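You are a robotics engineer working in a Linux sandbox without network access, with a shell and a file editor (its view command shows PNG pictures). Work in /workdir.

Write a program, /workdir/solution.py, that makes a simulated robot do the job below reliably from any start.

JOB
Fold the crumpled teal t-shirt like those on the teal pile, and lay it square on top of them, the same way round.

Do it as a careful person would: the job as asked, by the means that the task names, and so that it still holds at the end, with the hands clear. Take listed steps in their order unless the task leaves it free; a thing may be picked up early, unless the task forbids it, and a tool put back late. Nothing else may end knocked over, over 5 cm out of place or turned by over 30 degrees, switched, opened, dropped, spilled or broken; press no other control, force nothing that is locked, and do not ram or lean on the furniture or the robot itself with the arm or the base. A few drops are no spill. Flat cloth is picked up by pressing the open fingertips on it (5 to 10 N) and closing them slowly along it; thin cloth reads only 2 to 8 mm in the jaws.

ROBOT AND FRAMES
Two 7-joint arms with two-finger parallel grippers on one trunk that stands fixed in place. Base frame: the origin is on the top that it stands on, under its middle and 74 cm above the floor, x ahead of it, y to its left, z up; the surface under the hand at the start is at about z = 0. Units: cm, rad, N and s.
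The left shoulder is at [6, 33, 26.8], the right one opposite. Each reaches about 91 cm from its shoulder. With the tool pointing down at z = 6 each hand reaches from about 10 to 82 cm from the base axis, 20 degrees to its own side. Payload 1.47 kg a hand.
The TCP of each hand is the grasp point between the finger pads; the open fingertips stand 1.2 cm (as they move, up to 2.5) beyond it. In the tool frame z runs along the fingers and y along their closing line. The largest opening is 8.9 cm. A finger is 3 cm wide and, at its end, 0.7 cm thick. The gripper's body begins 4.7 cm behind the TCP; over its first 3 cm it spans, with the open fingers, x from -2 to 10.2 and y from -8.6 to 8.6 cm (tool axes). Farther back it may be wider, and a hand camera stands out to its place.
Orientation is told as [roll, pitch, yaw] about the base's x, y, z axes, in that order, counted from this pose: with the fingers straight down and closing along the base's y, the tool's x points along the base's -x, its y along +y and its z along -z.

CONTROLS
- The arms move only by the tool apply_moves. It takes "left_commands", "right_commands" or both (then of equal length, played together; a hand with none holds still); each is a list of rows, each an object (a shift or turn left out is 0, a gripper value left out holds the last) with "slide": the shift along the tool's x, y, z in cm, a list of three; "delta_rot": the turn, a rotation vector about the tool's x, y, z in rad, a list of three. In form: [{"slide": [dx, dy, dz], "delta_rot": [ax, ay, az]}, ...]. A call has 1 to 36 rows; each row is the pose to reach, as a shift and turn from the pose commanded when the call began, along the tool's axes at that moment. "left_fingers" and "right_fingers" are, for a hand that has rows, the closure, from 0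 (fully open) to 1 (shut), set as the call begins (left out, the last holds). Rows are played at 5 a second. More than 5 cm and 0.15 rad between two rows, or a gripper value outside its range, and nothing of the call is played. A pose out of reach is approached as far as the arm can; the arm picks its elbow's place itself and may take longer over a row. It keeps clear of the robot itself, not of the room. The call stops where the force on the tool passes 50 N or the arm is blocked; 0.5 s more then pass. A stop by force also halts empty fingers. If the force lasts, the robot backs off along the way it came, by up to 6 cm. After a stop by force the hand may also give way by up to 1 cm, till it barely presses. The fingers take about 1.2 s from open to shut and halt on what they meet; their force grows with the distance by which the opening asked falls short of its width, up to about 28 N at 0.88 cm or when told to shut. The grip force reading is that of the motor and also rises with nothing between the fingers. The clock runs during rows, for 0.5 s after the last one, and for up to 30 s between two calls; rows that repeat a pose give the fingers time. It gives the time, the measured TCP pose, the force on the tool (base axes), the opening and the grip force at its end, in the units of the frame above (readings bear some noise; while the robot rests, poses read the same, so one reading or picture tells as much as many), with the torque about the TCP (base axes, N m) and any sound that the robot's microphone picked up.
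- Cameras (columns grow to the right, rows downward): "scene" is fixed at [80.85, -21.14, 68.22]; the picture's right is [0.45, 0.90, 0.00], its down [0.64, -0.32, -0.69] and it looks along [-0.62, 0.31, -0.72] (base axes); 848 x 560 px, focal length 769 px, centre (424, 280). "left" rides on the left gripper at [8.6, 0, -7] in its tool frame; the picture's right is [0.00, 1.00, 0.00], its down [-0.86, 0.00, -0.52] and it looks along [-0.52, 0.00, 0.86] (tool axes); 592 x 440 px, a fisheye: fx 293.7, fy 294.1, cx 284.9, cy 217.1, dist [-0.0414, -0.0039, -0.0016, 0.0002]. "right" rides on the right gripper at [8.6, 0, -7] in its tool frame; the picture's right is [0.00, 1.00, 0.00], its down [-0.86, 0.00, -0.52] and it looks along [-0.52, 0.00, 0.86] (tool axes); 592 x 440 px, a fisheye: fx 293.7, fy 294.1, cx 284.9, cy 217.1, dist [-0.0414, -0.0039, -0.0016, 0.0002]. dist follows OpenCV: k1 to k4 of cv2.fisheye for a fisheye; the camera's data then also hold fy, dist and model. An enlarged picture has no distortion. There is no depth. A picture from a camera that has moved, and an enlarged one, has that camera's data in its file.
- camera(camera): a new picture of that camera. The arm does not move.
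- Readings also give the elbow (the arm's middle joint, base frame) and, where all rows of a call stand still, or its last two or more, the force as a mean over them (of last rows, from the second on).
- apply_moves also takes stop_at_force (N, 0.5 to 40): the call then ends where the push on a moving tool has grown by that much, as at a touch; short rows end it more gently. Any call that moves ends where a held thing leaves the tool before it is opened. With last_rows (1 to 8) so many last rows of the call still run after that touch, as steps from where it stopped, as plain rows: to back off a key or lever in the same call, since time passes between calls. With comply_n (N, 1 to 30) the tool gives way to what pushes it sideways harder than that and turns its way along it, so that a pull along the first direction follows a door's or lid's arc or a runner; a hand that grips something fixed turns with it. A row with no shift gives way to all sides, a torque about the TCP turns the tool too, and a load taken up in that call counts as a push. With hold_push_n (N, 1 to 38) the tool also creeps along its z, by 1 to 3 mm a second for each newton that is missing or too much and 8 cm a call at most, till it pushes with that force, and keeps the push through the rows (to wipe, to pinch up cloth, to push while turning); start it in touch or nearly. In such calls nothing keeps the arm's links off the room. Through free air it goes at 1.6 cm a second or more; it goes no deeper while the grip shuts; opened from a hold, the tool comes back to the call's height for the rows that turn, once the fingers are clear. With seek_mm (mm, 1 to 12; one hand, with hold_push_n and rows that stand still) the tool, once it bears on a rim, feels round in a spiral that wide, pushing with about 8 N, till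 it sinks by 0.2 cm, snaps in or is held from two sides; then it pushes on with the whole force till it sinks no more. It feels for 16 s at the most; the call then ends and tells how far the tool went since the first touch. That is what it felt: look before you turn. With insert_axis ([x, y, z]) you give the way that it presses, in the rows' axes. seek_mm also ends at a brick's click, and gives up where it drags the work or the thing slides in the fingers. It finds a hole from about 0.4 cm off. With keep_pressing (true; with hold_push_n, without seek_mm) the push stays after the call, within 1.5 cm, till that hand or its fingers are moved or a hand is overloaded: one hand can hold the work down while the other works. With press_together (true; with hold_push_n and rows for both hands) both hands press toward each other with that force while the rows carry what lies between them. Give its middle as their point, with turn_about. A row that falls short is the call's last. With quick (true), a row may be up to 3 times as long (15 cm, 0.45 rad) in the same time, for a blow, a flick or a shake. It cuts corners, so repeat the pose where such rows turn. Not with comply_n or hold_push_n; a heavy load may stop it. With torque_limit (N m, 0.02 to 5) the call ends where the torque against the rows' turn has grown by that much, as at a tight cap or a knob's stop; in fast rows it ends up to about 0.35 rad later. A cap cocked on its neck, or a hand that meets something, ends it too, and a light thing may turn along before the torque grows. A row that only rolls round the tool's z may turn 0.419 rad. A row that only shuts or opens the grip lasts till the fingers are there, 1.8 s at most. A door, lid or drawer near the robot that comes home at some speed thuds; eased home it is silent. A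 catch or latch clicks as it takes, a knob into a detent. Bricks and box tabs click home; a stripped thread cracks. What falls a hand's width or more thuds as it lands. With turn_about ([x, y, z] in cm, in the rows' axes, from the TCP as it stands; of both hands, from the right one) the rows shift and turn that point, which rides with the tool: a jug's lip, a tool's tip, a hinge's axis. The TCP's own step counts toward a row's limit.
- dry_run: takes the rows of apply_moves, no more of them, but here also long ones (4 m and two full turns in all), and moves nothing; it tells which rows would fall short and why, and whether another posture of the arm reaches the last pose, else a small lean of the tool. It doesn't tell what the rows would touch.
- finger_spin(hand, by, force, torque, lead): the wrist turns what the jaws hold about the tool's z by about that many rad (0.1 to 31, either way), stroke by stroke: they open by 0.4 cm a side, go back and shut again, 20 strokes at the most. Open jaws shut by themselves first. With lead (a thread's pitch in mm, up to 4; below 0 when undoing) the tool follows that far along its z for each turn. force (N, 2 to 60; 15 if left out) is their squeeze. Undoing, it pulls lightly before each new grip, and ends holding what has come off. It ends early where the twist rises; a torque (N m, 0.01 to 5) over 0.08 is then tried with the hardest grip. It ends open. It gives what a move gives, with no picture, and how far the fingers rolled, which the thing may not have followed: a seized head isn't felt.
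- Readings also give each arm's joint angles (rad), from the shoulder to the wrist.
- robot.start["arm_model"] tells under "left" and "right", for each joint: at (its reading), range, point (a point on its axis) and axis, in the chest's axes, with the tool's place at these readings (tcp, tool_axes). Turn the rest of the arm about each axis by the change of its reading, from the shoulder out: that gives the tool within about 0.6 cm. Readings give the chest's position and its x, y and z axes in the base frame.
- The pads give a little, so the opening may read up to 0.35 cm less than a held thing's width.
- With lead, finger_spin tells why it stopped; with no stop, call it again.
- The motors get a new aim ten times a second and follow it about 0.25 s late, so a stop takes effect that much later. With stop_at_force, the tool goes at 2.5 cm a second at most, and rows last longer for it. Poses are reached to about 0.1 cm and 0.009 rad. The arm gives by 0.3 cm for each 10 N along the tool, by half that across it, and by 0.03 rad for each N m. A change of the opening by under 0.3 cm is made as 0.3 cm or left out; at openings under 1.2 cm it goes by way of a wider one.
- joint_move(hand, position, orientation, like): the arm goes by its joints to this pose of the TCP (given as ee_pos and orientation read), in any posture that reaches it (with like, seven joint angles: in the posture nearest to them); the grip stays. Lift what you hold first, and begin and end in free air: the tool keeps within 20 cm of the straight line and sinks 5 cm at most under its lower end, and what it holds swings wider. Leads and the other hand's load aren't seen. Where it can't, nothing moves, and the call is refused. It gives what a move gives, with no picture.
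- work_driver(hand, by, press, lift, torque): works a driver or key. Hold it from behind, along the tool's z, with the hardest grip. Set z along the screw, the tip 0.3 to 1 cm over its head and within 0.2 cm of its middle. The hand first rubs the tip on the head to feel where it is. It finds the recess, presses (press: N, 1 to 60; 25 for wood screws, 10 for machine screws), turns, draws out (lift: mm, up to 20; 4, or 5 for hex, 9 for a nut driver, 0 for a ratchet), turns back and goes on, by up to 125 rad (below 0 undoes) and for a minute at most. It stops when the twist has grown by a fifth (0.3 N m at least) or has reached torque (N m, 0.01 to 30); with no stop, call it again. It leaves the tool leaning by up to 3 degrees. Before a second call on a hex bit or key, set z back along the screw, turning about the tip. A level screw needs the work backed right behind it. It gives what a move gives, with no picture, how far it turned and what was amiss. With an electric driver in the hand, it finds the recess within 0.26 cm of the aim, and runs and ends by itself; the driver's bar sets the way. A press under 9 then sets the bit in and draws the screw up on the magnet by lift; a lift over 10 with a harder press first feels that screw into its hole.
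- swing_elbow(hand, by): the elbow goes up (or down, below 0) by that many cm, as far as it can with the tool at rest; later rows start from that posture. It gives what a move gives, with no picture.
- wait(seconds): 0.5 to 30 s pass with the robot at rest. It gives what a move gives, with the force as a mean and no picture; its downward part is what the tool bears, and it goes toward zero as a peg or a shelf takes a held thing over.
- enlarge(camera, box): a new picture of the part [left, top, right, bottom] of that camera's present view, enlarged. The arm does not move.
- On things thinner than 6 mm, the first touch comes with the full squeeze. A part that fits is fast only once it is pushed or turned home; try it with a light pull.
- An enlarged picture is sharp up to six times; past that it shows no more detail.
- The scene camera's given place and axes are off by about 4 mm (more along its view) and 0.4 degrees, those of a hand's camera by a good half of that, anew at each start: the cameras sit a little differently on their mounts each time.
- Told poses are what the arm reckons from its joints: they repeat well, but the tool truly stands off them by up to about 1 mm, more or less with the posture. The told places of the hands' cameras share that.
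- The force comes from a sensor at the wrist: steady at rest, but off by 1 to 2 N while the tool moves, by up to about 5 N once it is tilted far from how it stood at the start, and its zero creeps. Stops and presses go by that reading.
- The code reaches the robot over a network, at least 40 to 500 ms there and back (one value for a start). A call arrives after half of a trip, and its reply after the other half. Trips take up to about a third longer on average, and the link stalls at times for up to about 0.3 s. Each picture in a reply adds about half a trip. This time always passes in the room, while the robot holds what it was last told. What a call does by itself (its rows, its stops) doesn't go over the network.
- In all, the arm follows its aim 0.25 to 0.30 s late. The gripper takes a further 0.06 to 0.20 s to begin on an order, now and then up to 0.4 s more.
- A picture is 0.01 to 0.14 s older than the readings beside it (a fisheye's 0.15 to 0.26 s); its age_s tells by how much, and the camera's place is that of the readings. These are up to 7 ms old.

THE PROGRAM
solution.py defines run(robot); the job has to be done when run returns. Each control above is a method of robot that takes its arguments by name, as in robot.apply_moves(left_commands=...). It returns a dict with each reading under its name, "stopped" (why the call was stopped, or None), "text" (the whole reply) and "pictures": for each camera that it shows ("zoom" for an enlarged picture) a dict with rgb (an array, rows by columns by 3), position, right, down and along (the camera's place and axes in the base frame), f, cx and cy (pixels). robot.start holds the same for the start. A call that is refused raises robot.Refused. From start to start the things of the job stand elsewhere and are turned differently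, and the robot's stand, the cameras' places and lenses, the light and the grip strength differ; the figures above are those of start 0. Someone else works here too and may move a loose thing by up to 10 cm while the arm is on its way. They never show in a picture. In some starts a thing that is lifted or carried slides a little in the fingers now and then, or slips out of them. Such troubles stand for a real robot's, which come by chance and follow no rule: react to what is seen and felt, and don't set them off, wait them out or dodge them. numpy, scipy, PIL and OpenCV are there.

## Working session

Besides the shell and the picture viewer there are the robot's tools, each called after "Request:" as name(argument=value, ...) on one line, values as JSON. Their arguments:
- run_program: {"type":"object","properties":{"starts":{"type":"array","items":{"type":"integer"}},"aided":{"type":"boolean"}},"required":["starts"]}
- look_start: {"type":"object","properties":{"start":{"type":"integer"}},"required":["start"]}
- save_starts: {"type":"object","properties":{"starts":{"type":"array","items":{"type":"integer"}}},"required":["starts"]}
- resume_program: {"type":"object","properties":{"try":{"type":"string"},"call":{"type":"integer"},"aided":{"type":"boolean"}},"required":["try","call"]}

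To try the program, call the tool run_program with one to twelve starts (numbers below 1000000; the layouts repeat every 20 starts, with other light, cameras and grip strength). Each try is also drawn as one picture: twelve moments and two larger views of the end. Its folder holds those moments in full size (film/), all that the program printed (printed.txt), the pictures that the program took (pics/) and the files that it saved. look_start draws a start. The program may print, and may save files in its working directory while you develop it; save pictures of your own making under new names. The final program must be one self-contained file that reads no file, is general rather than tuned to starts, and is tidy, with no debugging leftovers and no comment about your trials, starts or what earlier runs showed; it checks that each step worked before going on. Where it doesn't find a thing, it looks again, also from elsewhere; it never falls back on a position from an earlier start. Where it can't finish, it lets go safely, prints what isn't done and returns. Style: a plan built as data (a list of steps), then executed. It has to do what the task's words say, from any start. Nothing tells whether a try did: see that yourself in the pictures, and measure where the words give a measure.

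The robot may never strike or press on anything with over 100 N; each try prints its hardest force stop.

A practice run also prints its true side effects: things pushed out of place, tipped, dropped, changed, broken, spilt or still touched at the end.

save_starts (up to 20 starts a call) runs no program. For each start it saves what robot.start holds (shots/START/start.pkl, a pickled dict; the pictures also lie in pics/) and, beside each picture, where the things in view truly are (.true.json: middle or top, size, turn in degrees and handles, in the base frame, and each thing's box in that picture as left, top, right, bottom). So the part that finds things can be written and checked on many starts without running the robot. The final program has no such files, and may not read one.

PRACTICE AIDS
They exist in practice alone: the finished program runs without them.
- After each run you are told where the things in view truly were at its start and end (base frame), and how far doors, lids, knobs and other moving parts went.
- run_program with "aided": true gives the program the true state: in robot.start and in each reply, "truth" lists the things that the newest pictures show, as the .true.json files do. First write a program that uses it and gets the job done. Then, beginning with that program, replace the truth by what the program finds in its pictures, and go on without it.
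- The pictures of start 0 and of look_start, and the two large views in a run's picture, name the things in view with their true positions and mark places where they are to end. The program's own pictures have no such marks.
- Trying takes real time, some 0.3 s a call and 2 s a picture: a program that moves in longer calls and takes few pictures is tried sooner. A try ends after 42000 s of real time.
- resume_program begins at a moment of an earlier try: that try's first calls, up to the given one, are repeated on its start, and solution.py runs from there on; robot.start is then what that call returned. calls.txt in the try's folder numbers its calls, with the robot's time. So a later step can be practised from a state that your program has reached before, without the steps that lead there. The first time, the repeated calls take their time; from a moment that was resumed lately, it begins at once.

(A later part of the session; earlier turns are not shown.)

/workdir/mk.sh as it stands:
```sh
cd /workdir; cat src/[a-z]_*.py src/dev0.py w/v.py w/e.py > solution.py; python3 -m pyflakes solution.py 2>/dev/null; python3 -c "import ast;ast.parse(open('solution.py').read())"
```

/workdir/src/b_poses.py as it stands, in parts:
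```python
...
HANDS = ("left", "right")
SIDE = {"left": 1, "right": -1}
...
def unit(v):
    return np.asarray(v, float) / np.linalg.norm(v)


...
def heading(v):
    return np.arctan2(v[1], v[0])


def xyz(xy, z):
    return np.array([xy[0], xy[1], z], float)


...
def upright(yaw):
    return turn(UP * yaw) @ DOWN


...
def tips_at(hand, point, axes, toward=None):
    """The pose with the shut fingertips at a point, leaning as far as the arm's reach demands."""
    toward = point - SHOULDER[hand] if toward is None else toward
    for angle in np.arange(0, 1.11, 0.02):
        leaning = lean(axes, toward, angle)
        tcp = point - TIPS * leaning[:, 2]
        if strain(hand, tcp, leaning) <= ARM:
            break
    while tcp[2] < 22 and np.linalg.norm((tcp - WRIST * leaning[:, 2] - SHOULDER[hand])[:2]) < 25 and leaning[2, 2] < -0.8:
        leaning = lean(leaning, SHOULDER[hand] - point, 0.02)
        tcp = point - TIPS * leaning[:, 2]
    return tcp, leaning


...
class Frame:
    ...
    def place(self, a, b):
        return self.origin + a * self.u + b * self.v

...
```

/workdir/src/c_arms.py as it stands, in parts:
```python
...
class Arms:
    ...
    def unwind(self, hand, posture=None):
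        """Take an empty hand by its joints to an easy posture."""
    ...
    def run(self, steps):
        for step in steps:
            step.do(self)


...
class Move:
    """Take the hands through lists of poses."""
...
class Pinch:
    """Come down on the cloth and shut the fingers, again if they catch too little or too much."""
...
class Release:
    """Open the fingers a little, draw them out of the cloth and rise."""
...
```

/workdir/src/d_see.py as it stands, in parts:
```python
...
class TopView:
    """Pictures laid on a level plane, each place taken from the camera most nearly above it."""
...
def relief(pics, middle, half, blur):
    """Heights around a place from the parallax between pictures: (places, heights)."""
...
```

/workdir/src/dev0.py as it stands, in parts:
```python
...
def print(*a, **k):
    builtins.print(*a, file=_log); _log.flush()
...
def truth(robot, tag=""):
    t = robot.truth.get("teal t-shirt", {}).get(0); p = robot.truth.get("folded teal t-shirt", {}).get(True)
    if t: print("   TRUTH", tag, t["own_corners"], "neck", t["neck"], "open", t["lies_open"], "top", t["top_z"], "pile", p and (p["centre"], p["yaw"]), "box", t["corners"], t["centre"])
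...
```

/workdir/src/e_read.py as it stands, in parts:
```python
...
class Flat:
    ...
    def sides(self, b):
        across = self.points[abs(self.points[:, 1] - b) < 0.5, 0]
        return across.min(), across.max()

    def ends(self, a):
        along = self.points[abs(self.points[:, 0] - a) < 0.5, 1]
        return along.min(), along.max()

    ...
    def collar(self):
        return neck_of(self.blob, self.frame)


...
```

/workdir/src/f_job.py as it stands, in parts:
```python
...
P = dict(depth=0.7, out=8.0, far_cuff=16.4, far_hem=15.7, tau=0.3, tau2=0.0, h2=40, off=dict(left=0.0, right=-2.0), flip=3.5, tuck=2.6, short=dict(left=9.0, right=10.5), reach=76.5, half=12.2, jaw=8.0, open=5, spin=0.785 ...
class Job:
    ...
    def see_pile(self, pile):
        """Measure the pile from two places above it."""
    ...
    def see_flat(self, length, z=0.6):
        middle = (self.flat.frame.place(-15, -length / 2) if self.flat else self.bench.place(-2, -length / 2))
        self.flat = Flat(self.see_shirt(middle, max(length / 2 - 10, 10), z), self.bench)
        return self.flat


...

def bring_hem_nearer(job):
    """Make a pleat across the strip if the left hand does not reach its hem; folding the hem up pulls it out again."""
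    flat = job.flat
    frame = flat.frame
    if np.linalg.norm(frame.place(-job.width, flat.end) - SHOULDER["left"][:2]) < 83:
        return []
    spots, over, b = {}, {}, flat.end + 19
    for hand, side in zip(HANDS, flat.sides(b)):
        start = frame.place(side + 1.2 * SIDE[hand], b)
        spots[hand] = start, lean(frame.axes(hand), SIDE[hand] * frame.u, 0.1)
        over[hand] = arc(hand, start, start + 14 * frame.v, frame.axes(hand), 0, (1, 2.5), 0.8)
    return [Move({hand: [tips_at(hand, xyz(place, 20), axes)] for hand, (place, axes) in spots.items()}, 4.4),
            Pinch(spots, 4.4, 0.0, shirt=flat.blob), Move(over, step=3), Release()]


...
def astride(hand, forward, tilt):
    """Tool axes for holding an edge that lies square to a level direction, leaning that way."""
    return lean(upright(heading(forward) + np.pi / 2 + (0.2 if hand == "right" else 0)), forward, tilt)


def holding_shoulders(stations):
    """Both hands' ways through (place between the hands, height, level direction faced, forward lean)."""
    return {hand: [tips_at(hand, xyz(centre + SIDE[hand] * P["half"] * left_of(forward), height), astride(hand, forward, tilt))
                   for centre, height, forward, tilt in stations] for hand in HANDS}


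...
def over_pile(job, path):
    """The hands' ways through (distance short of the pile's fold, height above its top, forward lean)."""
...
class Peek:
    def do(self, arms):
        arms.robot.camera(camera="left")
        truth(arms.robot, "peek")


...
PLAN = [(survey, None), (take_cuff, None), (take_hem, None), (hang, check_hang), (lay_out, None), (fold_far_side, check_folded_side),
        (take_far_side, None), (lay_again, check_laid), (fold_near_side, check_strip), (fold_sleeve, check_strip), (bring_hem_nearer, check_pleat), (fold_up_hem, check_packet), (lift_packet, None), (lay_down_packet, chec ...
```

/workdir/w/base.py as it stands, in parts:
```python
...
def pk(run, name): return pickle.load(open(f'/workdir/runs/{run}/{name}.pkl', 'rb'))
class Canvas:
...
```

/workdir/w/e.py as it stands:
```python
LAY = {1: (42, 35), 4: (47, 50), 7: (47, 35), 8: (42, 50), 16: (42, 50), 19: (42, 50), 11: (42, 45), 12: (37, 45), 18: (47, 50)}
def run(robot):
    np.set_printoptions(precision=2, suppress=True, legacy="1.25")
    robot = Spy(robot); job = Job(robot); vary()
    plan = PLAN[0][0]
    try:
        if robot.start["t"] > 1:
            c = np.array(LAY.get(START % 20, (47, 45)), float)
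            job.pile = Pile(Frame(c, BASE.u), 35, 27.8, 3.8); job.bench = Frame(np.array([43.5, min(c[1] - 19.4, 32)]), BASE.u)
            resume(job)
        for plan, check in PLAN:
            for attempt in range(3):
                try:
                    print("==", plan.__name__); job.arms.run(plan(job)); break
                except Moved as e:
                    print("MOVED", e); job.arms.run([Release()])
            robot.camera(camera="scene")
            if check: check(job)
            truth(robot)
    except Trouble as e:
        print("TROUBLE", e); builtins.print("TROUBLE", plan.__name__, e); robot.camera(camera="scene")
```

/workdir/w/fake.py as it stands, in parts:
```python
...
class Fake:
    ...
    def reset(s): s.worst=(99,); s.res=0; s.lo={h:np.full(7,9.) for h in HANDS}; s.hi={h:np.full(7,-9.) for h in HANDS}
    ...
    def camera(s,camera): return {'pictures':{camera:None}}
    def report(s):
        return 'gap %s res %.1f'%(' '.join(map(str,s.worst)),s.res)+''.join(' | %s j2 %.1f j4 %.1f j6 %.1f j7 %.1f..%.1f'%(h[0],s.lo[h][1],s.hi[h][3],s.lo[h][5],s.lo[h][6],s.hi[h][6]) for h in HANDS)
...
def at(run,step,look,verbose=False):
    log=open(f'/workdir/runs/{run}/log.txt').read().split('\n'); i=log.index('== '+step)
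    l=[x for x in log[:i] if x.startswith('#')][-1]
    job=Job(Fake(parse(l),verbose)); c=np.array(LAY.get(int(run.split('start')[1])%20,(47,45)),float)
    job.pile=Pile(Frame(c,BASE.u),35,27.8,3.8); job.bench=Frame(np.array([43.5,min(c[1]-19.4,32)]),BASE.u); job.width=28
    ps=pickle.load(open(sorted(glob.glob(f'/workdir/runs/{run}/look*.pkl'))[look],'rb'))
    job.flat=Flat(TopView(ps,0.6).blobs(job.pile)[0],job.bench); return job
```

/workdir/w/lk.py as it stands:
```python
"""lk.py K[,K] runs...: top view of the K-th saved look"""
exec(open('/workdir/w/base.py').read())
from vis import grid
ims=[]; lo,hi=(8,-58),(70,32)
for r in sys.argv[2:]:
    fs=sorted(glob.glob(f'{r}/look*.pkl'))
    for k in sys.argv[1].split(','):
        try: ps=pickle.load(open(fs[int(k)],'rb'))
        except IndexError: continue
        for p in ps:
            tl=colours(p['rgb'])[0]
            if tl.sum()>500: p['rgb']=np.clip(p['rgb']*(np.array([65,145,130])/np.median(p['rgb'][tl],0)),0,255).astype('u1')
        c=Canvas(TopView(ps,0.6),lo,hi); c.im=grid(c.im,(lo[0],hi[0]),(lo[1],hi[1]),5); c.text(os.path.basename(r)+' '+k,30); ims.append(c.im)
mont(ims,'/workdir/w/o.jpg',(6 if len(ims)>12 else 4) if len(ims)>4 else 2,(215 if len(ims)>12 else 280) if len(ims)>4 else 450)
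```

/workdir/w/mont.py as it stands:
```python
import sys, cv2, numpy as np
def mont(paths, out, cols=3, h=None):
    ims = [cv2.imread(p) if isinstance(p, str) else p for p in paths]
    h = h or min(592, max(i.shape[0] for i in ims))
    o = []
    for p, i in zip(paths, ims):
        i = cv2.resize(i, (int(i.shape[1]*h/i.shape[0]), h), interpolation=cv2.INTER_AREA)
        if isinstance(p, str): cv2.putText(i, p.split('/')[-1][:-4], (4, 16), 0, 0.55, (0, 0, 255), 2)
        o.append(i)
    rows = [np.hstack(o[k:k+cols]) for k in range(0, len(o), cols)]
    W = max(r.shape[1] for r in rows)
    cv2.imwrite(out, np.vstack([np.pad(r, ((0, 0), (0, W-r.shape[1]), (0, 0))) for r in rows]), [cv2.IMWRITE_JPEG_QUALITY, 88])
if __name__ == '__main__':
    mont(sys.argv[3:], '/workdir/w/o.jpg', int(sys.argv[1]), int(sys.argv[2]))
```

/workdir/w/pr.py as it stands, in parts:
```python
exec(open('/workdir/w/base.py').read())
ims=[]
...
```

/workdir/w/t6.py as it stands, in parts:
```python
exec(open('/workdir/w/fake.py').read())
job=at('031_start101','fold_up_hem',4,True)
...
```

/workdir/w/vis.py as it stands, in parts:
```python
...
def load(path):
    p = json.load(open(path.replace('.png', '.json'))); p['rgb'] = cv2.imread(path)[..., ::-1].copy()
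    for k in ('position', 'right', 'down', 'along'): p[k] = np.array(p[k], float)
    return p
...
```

View /workdir/w/o.jpg

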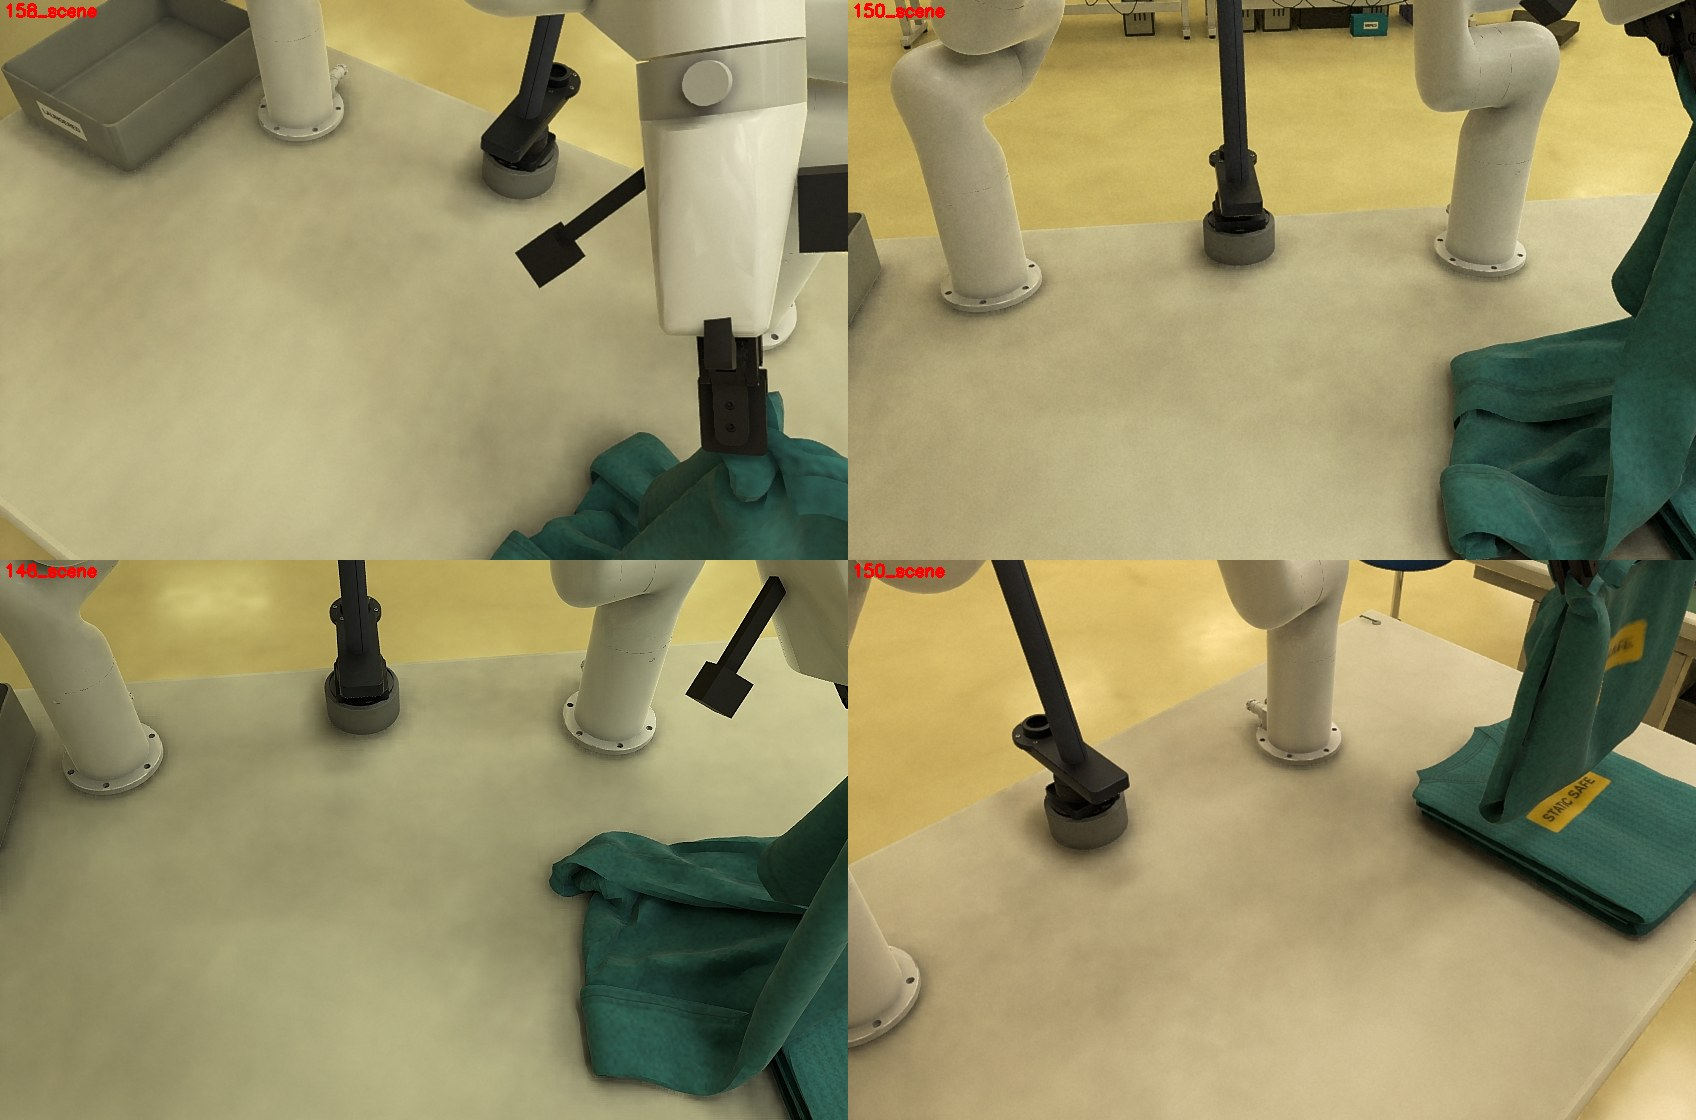

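```bash
cd /workdir; cat >> src/f_job.py <<'EOF'
Z = dict(jaw=5.0, high=68.0, hem=11.0, turn=2.0, low=31, stop=30.0, tilt=0.35, half=12.2)


def lift_strip(job):
    """Lift the strip by its shoulders and turn it to hang face forward over the pile's collar."""
    flat, arms = job.flat, job.arms
    frame = flat.frame
    arms.unwind("right")
    pile = job.pile = job.see_pile(job.pile)
    arms.unwind("left", [-0.4, -0.3, -0.2, 2.0, 0.0, 1.4, -2.0])
    u, v = pile.frame.u, frame.v
    centre = np.mean([flat.sides(flat.top - b) for b in (9, 14, 19)])
    across = {hand: centre - SIDE[hand] * P["half"] for hand in HANDS}
    places = {hand: frame.place(a, flat.ends(a + SIDE[hand])[1] + P["outside"] - Z["jaw"] / 2) for hand, a in across.items()}
    middle, above, high = sum(places.values()) / 2, pile.frame.place(-Z["hem"], 0), Z["high"]
    print("places", places)
    stations = [(middle - 4 * v, 10, v, 0), (middle - 15 * v, 35, v, 0), (middle - 25 * v, 55, v, 0), (middle - 30 * v, high - 3, v, 0),
                (middle - 20 * v, high, unit(v + u), 0), (above - 20 * v + 4 * u, high, u, 0.2), (above, high, u, 0.3)]
    return [Move({"left": [tips_at("left", xyz(places["left"] + 6 * u, 24), upright(heading(v) + 0.8))],
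                  "right": [tips_at("right", xyz(places["right"] - 10 * v + 4 * u, 24), upright(heading(v) - 4))]}, Z["jaw"]),
            Pinch({hand: (places[hand], astride(hand, v, 0)) for hand in HANDS}, Z["jaw"], 0.0, shirt=flat.blob),
            Move(holding_shoulders(stations[:4]), rest=2), Peek(), Move(holding_shoulders(stations[3:]), step=3, rest=6)]


def lay_strip(job):
    """Lay the lower half out from the pile's collar to its fold, and the upper half back over it."""
    length, high, low, stop, tilt = job.pile.length, Z["high"] - job.pile.top, Z["low"], Z["stop"], Z["tilt"]
    first = length / 2 + Z["hem"]
    return [Move(over_pile(job, [(first - 1, high - 3, 0.3), (first / 2, (high + low) / 2, 0.4), (-Z["turn"], low, 0.5)]), step=3), Peek(),
            Move(over_pile(job, [(0, low - 6, 0.4), (stop - 17, 16.5, 0.3), (stop - 10, 11, 0.3), (stop - 4, 6.5, tilt), (stop, 3.2, tilt)]), step=3), Peek(),
            Release(opening=P["open"], draw=False),
            Move(over_pile(job, [(stop + 4, 5, tilt - 0.17), (stop + 5, 10, tilt - 0.2), (stop, 20, 0)]))]


PLAN[-4:] = [(lift_strip, None), (lay_strip, check_pile)]


EOF
sed -i 's/for angle in np.arange(0, 1.11, 0.02):/for angle in np.arange(0, 1.75, 0.02):/' src/b_poses.py
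sed -i 's/        arms.robot.camera(camera="left")\n        truth/XX/' src/f_job.py
python3 - <<'EOF'
s=open('/workdir/src/f_job.py').read()
s=s.replace('''        arms.robot.camera(camera="left")
        truth(''','''        arms.robot.camera(camera="left"); arms.robot.camera(camera="scene")
        truth(''')
open('/workdir/src/f_job.py','w').write(s)
EOF
cat > w/t7.py <<'EOF'
exec(open('/workdir/w/fake.py').read())
Peek.do=lambda s,a:None
for r,k in (('131',4),('123',4),('124',4),('121',4),('132',4)):
    job=at('035_start'+r,'bring_hem_nearer',k,r in sys.argv)
    for f in (lift_strip,lay_strip):
        job.arms.robot.reset()
        try: job.arms.run(f(job))
        except Trouble as e: print(e)
        print(r,job.pile.frame.origin,f.__name__,job.arms.robot.report())
EOF
cat w/base.py | head; python3 w/t7.py 123 2>&1 | grep -v ^places | cut -c1-220
```

```text
import sys, glob, pickle, os
sys.path.insert(0, '/workdir/w')
for f in sorted(glob.glob('/workdir/src/[a-z]_*.py')): exec(compile(open(f).read(), f, 'exec'))
from mont import mont
def pk(run, name): return pickle.load(open(f'/workdir/runs/{run}/{name}.pkl', 'rb'))
class Canvas:
    def __init__(s, view, lo, hi, k=1):
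        i0, j0 = ((np.array(lo) - view.LOW) / CELL).astype(int); i1, j1 = ((np.array(hi) - view.LOW) / CELL).astype(int)
        s.lo = view.LOW + np.array([i0, j0]) * CELL; s.k = k / CELL
        s.im = cv2.resize(np.ascontiguousarray(view.rgb[i0:i1, j0:j1, ::-1]), None, fx=k, fy=k)
131 [42. 45.] lift_strip gap 12.2 cam hand res 0.0 | l j2 -0.6 j4 2.9 j6 0.4 j7 -2.3..1.1 | r j2 -0.3 j4 2.1 j6 0.9 j7 -1.4..3.0
131 [42. 45.] lay_strip gap 15.3 col hand res 0.0 | l j2 -0.6 j4 2.9 j6 0.4 j7 -2.7..-2.2 | r j2 0.3 j4 1.2 j6 0.6 j7 2.8..3.0
   42,21,38 o-0.0,0.4,1.6 j0.7,-0.4,-0.4,2.0,0.2,1.4,-1.3 e1,40,55 | 42,-36,32 o-0.0,0.0,-1.6 j0.2,-0.4,-0.2,2.2,-0.1,1.4,-1.6 e-0,-35,56
   52,55,38 o-0.0,0.3,1.6 j0.1,0.5,-1.1,1.2,0.7,2.0,-2.3 e22,36,52 | 42,-36,32 o-0.0,0.0,-1.6 j0.2,-0.4,-0.2,2.2,-0.1,1.4,-1.6 e-0,-35,56 48.2 cam cam
   52,55,32 o-0.0,-0.0,1.6 j-0.3,0.1,-0.1,1.7,0.0,1.4,-2.0 e13,36,55 | 42,-36,32 o-0.0,0.0,-1.6 j0.2,-0.4,-0.2,2.2,-0.1,1.4,-1.6 e-0,-35,56
   38,22,26 o0.0,0.0,2.4 j-0.1,-0.5,0.4,2.4,0.2,1.2,-0.6 e-4,30,55 | 60,11,26 o0.0,0.2,-2.4 j0.6,0.7,0.1,1.0,-0.1,1.3,0.0 e24,-19,46 16.0 cam hand
   32,22,7 o0.0,0.0,3.1 j-0.2,-0.4,0.7,2.9,0.4,0.6,0.1 e-1,29,55 | 56,21,7 o-0.0,0.2,-3.0 j0.9,1.0,-0.0,1.0,-0.1,1.0,0.7 e24,-12,37 13.9 cam cam
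   32,22,2 o0.0,0.0,3.1 j-0.3,-0.2,0.8,2.9,0.3,0.4,0.2 e6,29,56 | 56,21,2 o-0.0,0.2,-3.0 j0.9,1.1,-0.0,1.0,-0.1,0.9,0.7 e25,-11,35 14.0 cam cam
   32,22,2 o-0.0,0.0,3.1 j-0.3,-0.2,0.8,2.9,0.3,0.4,0.2 e6,29,56 | 56,21,3 o-0.0,0.2,-3.0 j0.9,1.1,-0.0,1.0,-0.1,0.9,0.7 e25,-11,35 14.0 cam cam
   31,-7,67 o0.5,0.3,-3.1 j-0.2,-0.1,1.0,1.0,0.2,1.6,0.9 e6,28,56 | 54,-9,67 o-0.2,0.7,-3.0 j0.5,0.1,-0.0,1.0,0.0,1.4,0.3 e12,-30,56 12.6 cam hand
   35,57,70 o-0.6,-0.2,1.6 j-0.3,-0.2,-0.4,1.0,0.1,1.8,-2.2 e4,34,56 | 34,31,69 o-1.1,-0.8,2.1 j1.0,0.3,0.3,0.9,-0.7,0.8,3.0 e12,-20,53 14.0 cam hand
123 [47. 45.] lift_strip gap 12.6 cam hand res 0.0 | l j2 -0.6 j4 2.9 j6 0.4 j7 -2.3..1.0 | r j2 -0.4 j4 2.1 j6 0.8 j7 -1.4..3.0
   65,57,37 o-0.5,-0.0,1.6 j-0.2,0.2,-0.3,1.5,0.3,1.0,-2.2 e17,37,54 | 64,32,35 o-1.3,-0.5,1.9 j1.3,1.1,-0.9,1.0,-0.2,0.1,3.1 e18,-8,37 20.6 cam hand
   34,57,9 o-0.3,-0.0,1.6 j-0.2,-0.2,-0.6,2.8,0.4,0.3,-2.7 e3,35,56 | 34,33,9 o-0.3,0.1,1.8 j1.4,1.0,-0.3,1.1,-0.1,1.0,2.7 e11,-7,40 15.8 cam hand
   34,57,9 o-0.3,-0.0,1.6 j-0.2,-0.2,-0.6,2.8,0.4,0.3,-2.7 e3,35,56 | 34,33,9 o-0.3,0.1,1.8 j1.4,1.0,-0.3,1.1,-0.1,1.0,2.7 e11,-7,40 15.8 cam hand
   34,57,26 o-0.0,-0.0,1.6 j-0.5,-0.4,-0.2,2.3,-0.1,1.2,-2.2 e1,31,56 | 34,32,26 o-0.1,-0.2,1.8 j1.2,0.7,-0.1,1.0,0.1,1.2,2.5 e14,-11,45 15.8 cam hand
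123 [47. 45.] lay_strip gap 15.8 cam hand res 0.7 | l j2 -0.5 j4 2.8 j6 0.3 j7 -2.7..-2.1 | r j2 0.3 j4 1.1 j6 0.1 j7 2.5..3.1
124 [47. 50.] lift_strip gap 11.3 cam hand res 1.3 | l j2 -0.7 j4 3.0 j6 0.4 j7 -2.4..0.8 | r j2 -0.4 j4 2.2 j6 0.4 j7 -1.3..3.1
124 [47. 50.] lay_strip gap 15.1 up fore res 0.1 | l j2 -0.3 j4 2.7 j6 0.4 j7 -2.9..-2.3 | r j2 0.5 j4 1.1 j6 -0.0 j7 2.3..3.1
121 [42. 35.] lift_strip gap 12.3 hand fore res 0.0 | l j2 -0.4 j4 2.7 j6 0.4 j7 -2.0..1.3 | r j2 -0.3 j4 2.1 j6 1.0 j7 -1.7..2.8
121 [42. 35.] lay_strip gap 15.8 cam hand res 0.4 | l j2 0.7 j4 2.8 j6 1.9 j7 -1.3..-1.0 | r j2 0.2 j4 1.7 j6 0.9 j7 2.6..3.1
132 [37. 45.] lift_strip gap 12.4 cam hand res 0.8 | l j2 -0.7 j4 2.9 j6 0.4 j7 -2.3..1.0 | r j2 -0.4 j4 2.2 j6 0.9 j7 -1.4..3.1
132 [37. 45.] lay_strip gap 10.6 col hand res 0.0 | l j2 -0.8 j4 3.0 j6 0.5 j7 -2.6..-2.1 | r j2 0.3 j4 1.2 j6 0.8 j7 2.7..3.1
```

```bash
cd /workdir; cat > w/v.py <<'EOF'
def vary():
    pass
def resume(job):
    del PLAN[:-2]
    job.width = 28; job.see_flat(66)
EOF
sh mk.sh; grep -B3 -A2 "== bring_hem" runs/035_start123/log.txt | cut -c1-100; grep -n "" runs/035_start123/calls.txt | sed -n 90,100p
```

```text
#88 t=130 apply 42.3,21.1,38.0 o-0.00,0.35,1.57 F-0.7,0.8,0.1 w8.88 g0 j0.7,-0.4,-0.4,2.0,0.2,1.4,-1
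flat Frame(origin=array([57.66, 25.2 ]), u=array([ 1.  , -0.01])) len 66.6 collar -14.65896466030297
   TRUTH  [[51.8, -42.2, 1.3], [37.2, -43.0, 1.5], [46.0, 9.4, 2.2], [39.9, 13.4, 1.1]] neck [42.6, 
== bring_hem_nearer
   TRUTH  [[51.8, -42.2, 1.3], [37.2, -43.0, 1.5], [46.0, 9.4, 2.2], [39.9, 13.4, 1.1]] neck [42.6, 
== fold_up_hem
90:90 129.9 s camera
91:91 130.3 s camera
92:92 132.9 s apply_moves
93:93 135.7 s apply_moves
94:94 135.9 s camera
95:95 136.2 s camera
96:96 139.0 s apply_moves
97:97 141.2 s apply_moves
98:98 142.5 s apply_moves
99:99 148.6 s apply_moves
100:100 151.0 s apply_moves
```

Request:
resume_program(try="035_start123", call=91, aided=true)

```text
start 123: the program ran to its end; ended at 202 s after 42 calls; force stops 0; side effects: none; picture: runs/036_start123/film.png
truly, at the start (base frame, cm): teal t-shirt middle [51.4, -4.4, 2.0], its own corners (two of the hem, then the upper outer ends) [[64.6, -3.5, 0.2], [60.6, -0.2, 0.2], [59.9, -3.4, 0.5], [55.6, 1.3, 6.8]], the middle of its top edge [46.0, -28.6, 0.8], 26% lying open; folded teal t-shirt middle [47.0, 45.0, 2.9], turned 91.0 degrees; folded teal t-shirt middle [46.4, 45.7, 0.9], turned 89.0 degrees
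truly, at the end (base frame, cm): teal t-shirt middle [45.7, 45.6, 5.3], its own corners (two of the hem, then the upper outer ends) [[35.1, 30.6, 0.2], [31.7, 56.6, 4.1], [49.7, 50.3, 5.5], [43.5, 33.6, 5.4]], the middle of its top edge [39.4, 49.0, 7.3], 28% lying open; folded teal t-shirt middle [47.0, 45.0, 2.9], turned 91.0 degrees; folded teal t-shirt middle [46.4, 45.7, 0.9], turned 89.0 degrees
```

```bash
cd /workdir; sed -n '/== lift_strip/,$p' runs/036_start123/log.txt | sed 's/ F[-0-9.,]* / /g; s/ j[-0-9.,]* e[-0-9,]*//g; s/pile (.*box/box/' | cut -c1-290 | tail -22; ls runs/036_start123/film; python3 w/fin.py runs/036_start123; cp w/o.jpg w/o1.jpg; python3 w/mont.py 3 400 $(ls runs/036_start123/pics/*scene.png | tail -5) w/o1.jpg
```

```text
#17 t=155 apply 32.1,21.7,2.9 o0.00,0.01,3.13 w0.76 g14 | 56.1,20.9,3.0 o-0.01,0.18,-2.96 w0.0 g0
#18 t=158 apply 32.1,21.7,2.9 o0.00,0.01,3.13 w0.76 g14 | 56.1,20.9,3.1 o-0.00,0.18,-2.96 w4.0 g0
#19 t=159 apply 32.1,21.7,2.9 o0.00,0.01,3.13 w0.76 g14 | 55.6,20.9,6.2 o0.00,0.18,-2.95 w5.48 g0
#21 t=162 apply 32.1,21.7,2.9 o0.00,0.01,3.13 w0.76 g14 | 55.9,21.0,2.8 o0.01,0.18,-2.96 w5.56 g1
#22 t=164 apply 32.1,21.7,2.9 o0.00,0.01,3.13 w0.76 g14 | 56.2,21.0,3.1 o-0.01,0.19,-2.96 w0.57 g8
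#23 t=165 apply 32.1,21.7,2.9 o0.00,0.01,3.13 w0.76 g14 | 56.1,21.1,3.1 o-0.02,0.19,-2.96 w0.24 g28
#24 t=170 apply 30.9,-7.4,66.0 o0.53,0.31,-3.06 w0.41 g28 | 54.9,-8.9,66.0 o-0.21,0.68,-3.03 w0.19 g28
   TRUTH peek [[50.2, -15.0, 1.7], [39.3, -10.5, 1.0], [31.0, -11.7, 47.9], [49.8, -14.4, 50.3]] neck [40.4, -5.1, 61.3] open 0.08 top 65.6 box [[29.5, -8.3, 64.2], [32.6, -16.9, 43.3], [57.4, -12.6, 1.2], [54.9, -5.0, 62.8]] [43.1, -9.5, 36.5]
#27 t=177 apply 35.1,56.5,70.0 o-0.57,-0.21,1.60 w0.41 g28 | 34.8,30.8,68.8 o-1.10,-0.77,2.09 w0.19 g28
   TRUTH  [[33.0, 27.3, 7.9], [32.7, 56.0, 4.3], [32.9, 56.4, 49.8], [26.7, 36.8, 57.1]] neck [40.6, 48.9, 64.2] open 0.1 top 69.9 box [[31.5, 27.4, 11.8], [35.4, 28.2, 7.7], [38.6, 58.2, 60.0], [30.8, 61.3, 5.0]] [35.6, 46.1, 41.0]
== lay_strip
#29 t=183 apply 65.9,57.0,36.4 o-0.50,0.00,1.57 w0.41 g28 | 65.0,31.5,34.7 o-1.37,-0.48,1.94 w0.19 g28
   TRUTH peek [[34.9, 29.6, 0.2], [32.1, 56.3, 4.5], [62.0, 52.4, 16.8], [64.1, 40.4, 21.9]] neck [70.6, 48.3, 31.1] open 0.35 top 35.6 box [[29.7, 58.9, 4.6], [34.6, 27.8, 2.4], [70.0, 33.5, 33.6], [67.8, 59.5, 32.9]] [56.4, 45.9, 14.0]
#32 t=188 apply 34.4,57.0,8.8 o-0.35,0.00,1.57 w0.41 g28 | 34.3,32.7,8.8 o-0.34,0.07,1.76 w0.19 g28
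   TRUTH peek [[35.1, 29.8, 0.2], [31.7, 56.4, 4.3], [50.4, 50.0, 5.6], [43.3, 33.9, 5.3]] neck [39.7, 48.7, 8.0] open 0.28 top 10.2 box [[31.6, 61.3, 4.7], [33.6, 28.3, 2.8], [56.6, 30.0, 5.7], [59.5, 62.2, 4.9]] [46.0, 45.5, 5.4]
#35 t=192 apply 34.4,57.0,8.6 o-0.35,0.00,1.57 w5.0 g0 | 34.2,32.7,8.8 o-0.34,0.07,1.76 w5.0 g0
#36 t=194 apply 35.2,57.0,25.7 o0.00,-0.00,1.57 w5.0 g0 | 34.9,32.1,25.6 o-0.13,-0.17,1.78 w5.05 g0
#38 t=198 joint 35.2,57.0,25.7 o0.00,0.00,1.57 w5.0 g0 | 28.2,17.3,31.9 o0.00,0.00,-1.57 w5.05 g0
#39 t=200 apply 42.5,54.4,38.0 o-0.00,0.35,1.57 w8.88 g0 | 28.3,17.3,31.9 o0.00,0.00,-1.57 w5.05 g0
#41 t=202 apply 52.5,54.5,38.0 o0.00,0.35,1.57 w8.88 g0 | 28.3,17.3,31.9 o0.00,0.00,-1.57 w5.05 g0
end Pile(frame=Frame(origin=array([47.24, 44.81]), u=array([1.  , 0.02])), length=35.14295083513432, width=33.89763324394358, top=5.8, label=Frame(origin=array([48.35, 48.23]), u=array([0.99, 0.12])))
   TRUTH  [[35.1, 30.6, 0.2], [31.7, 56.6, 4.1], [49.7, 50.3, 5.5], [43.5, 33.6, 5.4]] neck [39.4, 49.0, 7.3] open 0.28 top 10.1 box [[29.9, 60.3, 4.1], [33.4, 28.5, 2.2], [57.6, 30.8, 6.0], [58.6, 62.5, 4.5]] [45.7, 45.6, 5.3]
00_0s.png
01_18s.png
02_37s.png
03_49s.png
04_68s.png
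05_87s.png
06_107s.png
07_126s.png
08_146s.png
09_164s.png
10_183s.png
11_202s.png
036_start123 u -17.8..17.6 (35.4) v -17.0..16.9 (33.9) fill 0.84 h [5. 6. 8.] top 10.1 neck [-7.5  4.1]
```

View /workdir/w/o.jpg

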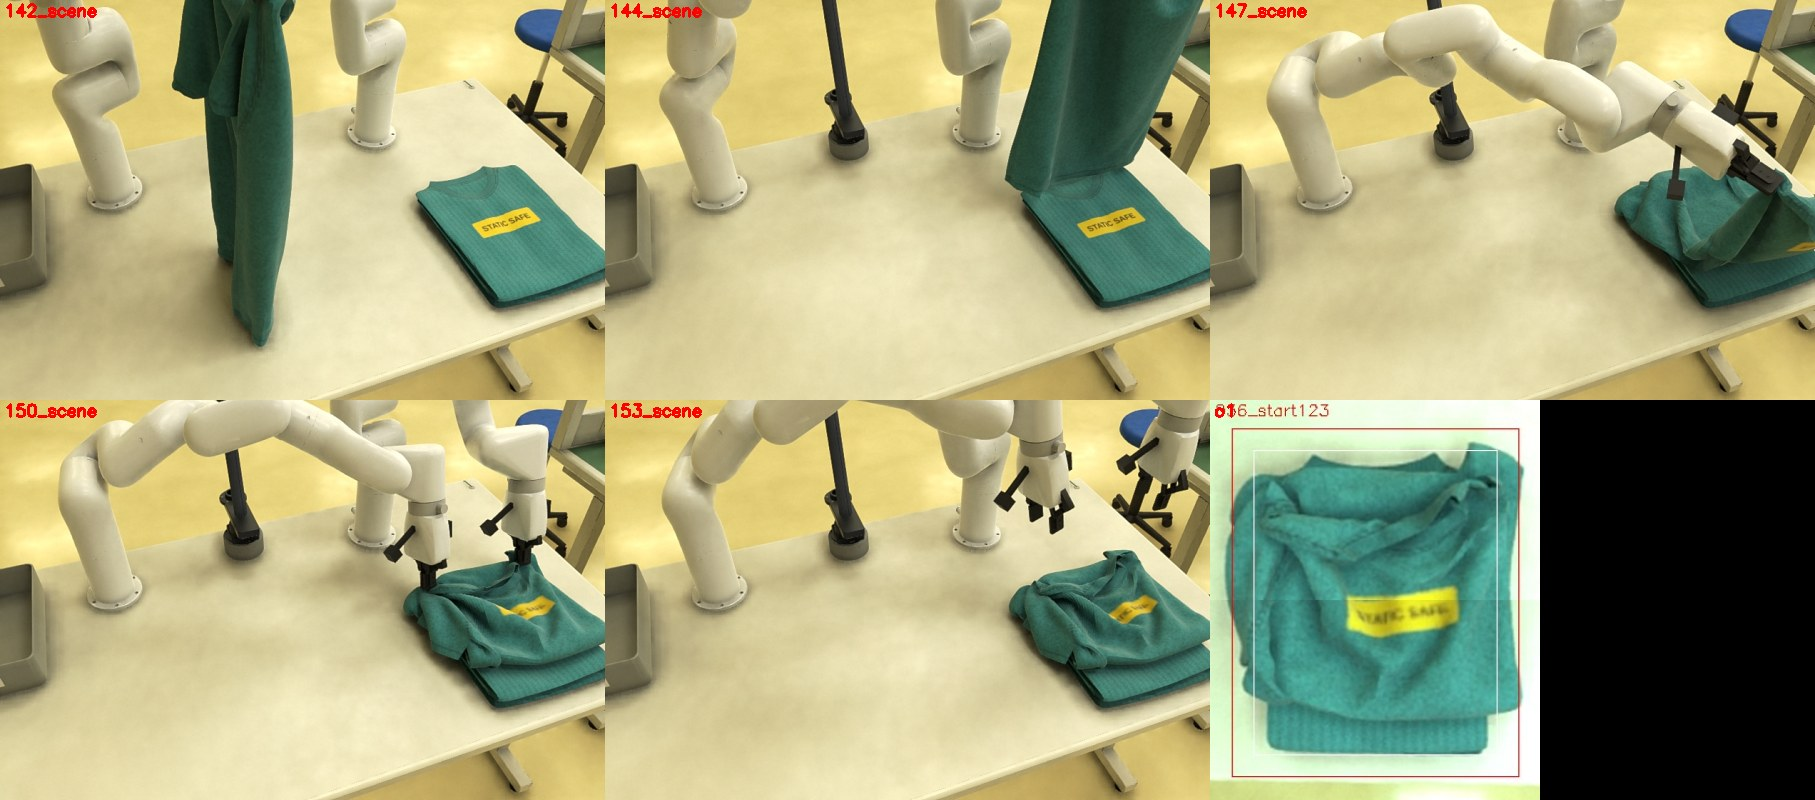

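```bash
cd /workdir; grep -l "folded" shots/*/pics/*.true.json | head -3; f=$(grep -l "folded teal" shots/*/pics/*.true.json | head -1); python3 -c "
import json,glob
seen=set()
for f in sorted(glob.glob('shots/*/pics/*.true.json')):
    d=json.load(open(f)); d=d if isinstance(d,list) else d.get('things',d)
    for t in d:
        k=(t['name'],str(t.get('size')))
        if 'shirt' in t['name'] and k not in seen and len(seen)<7: seen.add(k); print(f,t)
"; python3 - <<'EOF'
exec(open('/workdir/w/base.py').read())
ps=pk('035_start123','pile009')
xy,h=relief(ps,np.array([47.,45]),22,0.4)
ims=[]
for z in (0.5,2,3.5):
    c=Canvas(TopView(ps[:1],z),(24,26),(47,64),3); d=Canvas(TopView(ps[1:],z),(47,26),(70,64),3); im=np.vstack([c.im,d.im])
    cv2.rectangle(im,(int((19-14.3)*15),int((23-18.6)*15)),(int((19+14.3)*15),int((23+18.6)*15)),(0,0,255),1); cv2.putText(im,'z=%s'%z,(5,20),0,0.7,(0,0,255),2); ims.append(im)
mont(ims,'/workdir/w/o.jpg',3,600)
EOF
```

```text
shots/0/pics/000_left.true.json
shots/0/pics/000_right.true.json
shots/0/pics/000_scene.true.json
shots/0/pics/000_left.true.json {'name': 'teal t-shirt', 'centre': [47.2, 4.0, 2.0], 'corners': [[39.0, -19.0, 2.1], [48.1, -24.1, 0.8], [59.2, 25.9, 0.7], [51.1, 24.6, 1.9]], 'top_z': 8.9, 'own_corners': [[60.3, 6.1, 0.2], [56.1, 9.0, 0.2], [55.6, 5.8, 0.5], [50.9, 10.1, 6.8]], 'lies_open': 0.26, 'neck': [44.0, -20.5, 0.8], 'box': [27, 84, 318, 276]}
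shots/0/pics/000_left.true.json {'name': 'folded teal t-shirt', 'centre': [47.0, 45.0, 2.9], 'size': [28.6, 37.2, 2.0], 'yaw': 91.0, 'tilt': 0, 'foot_top_z': [2.0, 3.9], 'box': [345, 28, 546, 283]}
```

View /workdir/w/o.jpg

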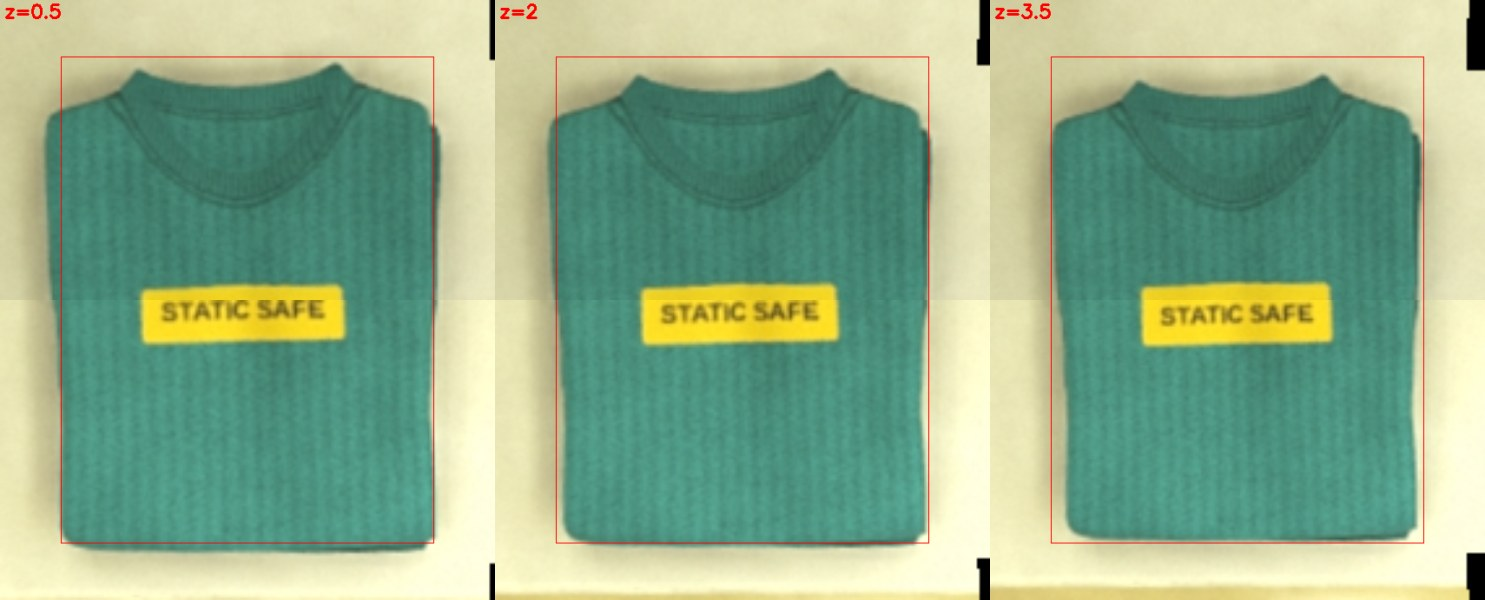

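```bash
cd /workdir; python3 - <<'EOF'
import glob,re,numpy as np
for r in sorted(glob.glob('runs/035_*')):
    s=open(r+'/log.txt').read(); b=eval(re.search(r'bench Frame\(origin=array\((\[.*?\])',s).group(1))
    fl=re.findall(r'flat Frame\(origin=array\((\[.*?\])\), u=array\((\[.*?\])\)\) len (\S+) collar (\S+)',s)
    o=[]
    for p,u,l,c in fl[:2]:
        p=eval(p); c=eval(c); o.append('fold %.1f top %.1f c %s cb %s tilt %.2f'%(p[0]-b[0],p[1]-b[1],c and round(c,1),c and round(p[0]+c-b[0],1),eval(u)[1]))
    print(r[-3:],'mid',re.search(r'collar at (.{0,5})',s).group(1),'span',re.search(r'span (.{4})',s).group(1),' | '.join(o))
EOF
tail -5 runs/035_start127/log.txt | cut -c1-420; tail -6 runs/035_start128/log.txt | sed 's/ F[-0-9.,]* / /g' | cut -c1-250;  python3 w/lk.py 1,2,4 runs/035_start{122,128,120,132}
```

```text
120 mid -4.39 span 54.8 fold 11.1 top 0.5 c -14.4 cb -3.3 tilt 0.04 | fold 14.7 top -0.1 c -14.4 cb 0.3 tilt -0.01
121 mid 1.100 span 56.6 fold 16.3 top -0.1 c -15.5 cb 0.8 tilt -0.04 | fold 14.6 top -0.3 c -14.9 cb -0.3 tilt -0.00
122 mid None span 52.7 fold 16.2 top 1.1 c None cb None tilt -0.02 | fold 14.8 top 0.3 c None cb None tilt -0.01
123 mid 1.500 span 56.8 fold 16.6 top 0.3 c -15.0 cb 1.6 tilt -0.03 | fold 14.0 top 0.1 c -14.4 cb -0.4 tilt -0.00
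124 mid 0.699 span 55.0 fold 16.2 top 1.7 c -15.6 cb 0.6 tilt -0.01 | fold 14.1 top 0.5 c -14.1 cb 0.0 tilt -0.00
126 mid -0.60 span 54.6 fold 14.0 top 0.7 c -13.5 cb 0.5 tilt 0.02 | fold 14.9 top 0.3 c -12.7 cb 2.2 tilt -0.00
127 mid 0.699 span 56.5 fold 16.4 top -0.5 c -15.9 cb 0.5 tilt -0.03
128 mid 0.200 span 54.6 fold 14.8 top 1.3 c -14.9 cb -0.1 tilt -0.00 | fold 14.4 top -0.1 c -14.6 cb -0.2 tilt -0.01
129 mid 0.500 span 52.9 fold 15.8 top 2.5 c -14.6 cb 1.2 tilt 0.01 | fold 14.2 top -2.7 c -14.0 cb 0.2 tilt 0.02
131 mid 0.300 span 54.8 fold 13.9 top 1.3 c -13.9 cb -0.0 tilt 0.03 | fold 14.1 top -0.3 c -13.4 cb 0.7 tilt 0.01
132 mid -1.09 span 54.7 fold 13.5 top 1.3 c -13.1 cb 0.4 tilt 0.03 | fold 14.4 top 0.3 c -11.9 cb 2.5 tilt 0.01
138 mid 1.0 span 52.9 fold 16.8 top 2.9 c -15.7 cb 1.1 tilt -0.02 | fold 14.1 top -0.3 c -15.5 cb -1.4 tilt -0.01
#63 t=86 apply 59.8,11.2,15.3 o0.49,0.01,1.57 F0.1,0.1,-0.8 w3.08 g0 j3.1,-1.3,-1.7,0.7,-1.0,2.1,-0.8 e35,30,34 | 59.8,-46.1,15.3 o-0.50,-0.00,-1.57 F-0.2,0.2,0.1 w3.12 g0 j0.1,0.9,-0.6,1.0,0.3,1.8,-2.0 e32,-32,41
#65 t=86 apply 59.6,11.2,16.1 o0.50,0.00,1.57 F0.1,0.0,-0.1 w3.08 g0 j3.1,-1.3,-1.7,0.7,-1.0,2.1,-0.8 e35,30,34 | 59.8,-46.1,15.3 o-0.50,-0.00,-1.57 F-0.4,0.5,0.1 w3.12 g0 j0.1,0.9,-0.6,1.0,0.3,1.8,-2.0 e32,-32,41 left hand out of reach, approached as far as the arm can: row 1 (row 1: joint 1 at its end (1 is at the shoulder); short by 2.5 cm and 0.0 rad)
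#66 t=87 apply 59.7,11.3,17.2 o0.49,0.01,1.57 F0.2,0.1,-0.3 w3.08 g0 j3.1,-1.3,-1.7,0.7,-1.0,2.1,-0.8 e35,30,35 | 59.8,-46.1,15.3 o-0.50,-0.00,-1.57 F-0.4,0.3,0.3 w3.12 g0 j0.1,0.9,-0.6,1.0,0.3,1.8,-2.0 e32,-32,41 left hand out of reach, approached as far as the arm can: row 1 (row 1: joint 1 at its end (1 is at the shoulder); short by 1.8 cm and 0.0 rad)
#67 t=88 apply 59.6,11.3,17.8 o0.49,0.01,1.58 F0.3,0.1,-0.3 w3.08 g0 j3.1,-1.3,-1.7,0.7,-1.0,2.1,-0.8 e34,30,35 | 59.8,-46.1,15.3 o-0.50,-0.00,-1.57 F-0.3,0.3,0.3 w3.12 g0 j0.1,0.9,-0.6,1.0,0.3,1.8,-2.0 e32,-32,41 left hand out of reach, approached as far as the arm can: row 1 (row 1: joint 1 at its end (1 is at the shoulder); short by 3.9 cm and 0.017 rad)
TROUBLE a pose is out of reach
#93 t=154 apply 40.2,7.0,24.5 o0.00,0.00,1.55 w4.4 g0 j0.7,-0.1,-0.0,2.1,0.0,1.1,-0.9 e7,32,57 | 55.3,-33.0,24.5 o0.00,0.00,-1.60 w4.4 g0 j0.2,0.1,-0.2,1.9,0.0,1.2,-1.6 e13,-33,56
#94 t=158 apply 39.1,-28.0,7.8 o-0.10,0.02,2.33 w4.4 g0 j1.1,1.0,0.0,1.0,-0.1,1.2,0.3 e19,9,38 | 55.2,-33.1,7.7 o-0.10,-0.00,-2.38 w4.44 g0 j0.2,0.3,-0.2,2.1,0.2,0.8,-0.9 e21,-31,53
#97 t=162 apply 39.1,-28.1,2.9 o-0.10,0.02,2.33 w4.44 g0 j1.1,1.1,0.0,1.0,-0.1,1.1,0.4 e19,8,37 | 55.5,-33.1,2.9 o-0.10,0.00,-2.38 w4.49 g1 j0.2,0.5,-0.2,2.1,0.3,0.7,-1.0 e23,-31,51
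#98 t=164 apply 39.3,-28.1,3.0 o-0.10,0.03,2.33 w0.53 g7 j1.1,1.1,0.0,1.0,-0.1,1.1,0.4 e19,8,37 | 55.6,-33.0,3.0 o-0.10,0.01,-2.39 w0.32 g21 j0.2,0.5,-0.2,2.1,0.3,0.7,-1.0 e23,-31,51
#99 t=165 apply 39.3,-28.1,3.0 o-0.10,0.03,2.34 w0.41 g21 j1.1,1.1,0.0,1.0,-0.1,1.1,0.4 e19,8,36 | 55.6,-33.0,3.0 o-0.10,0.01,-2.39 w0.32 g21 j0.2,0.5,-0.2,2.1,0.3,0.7,-1.0 e23,-31,51
TROUBLE the hands would meet
```

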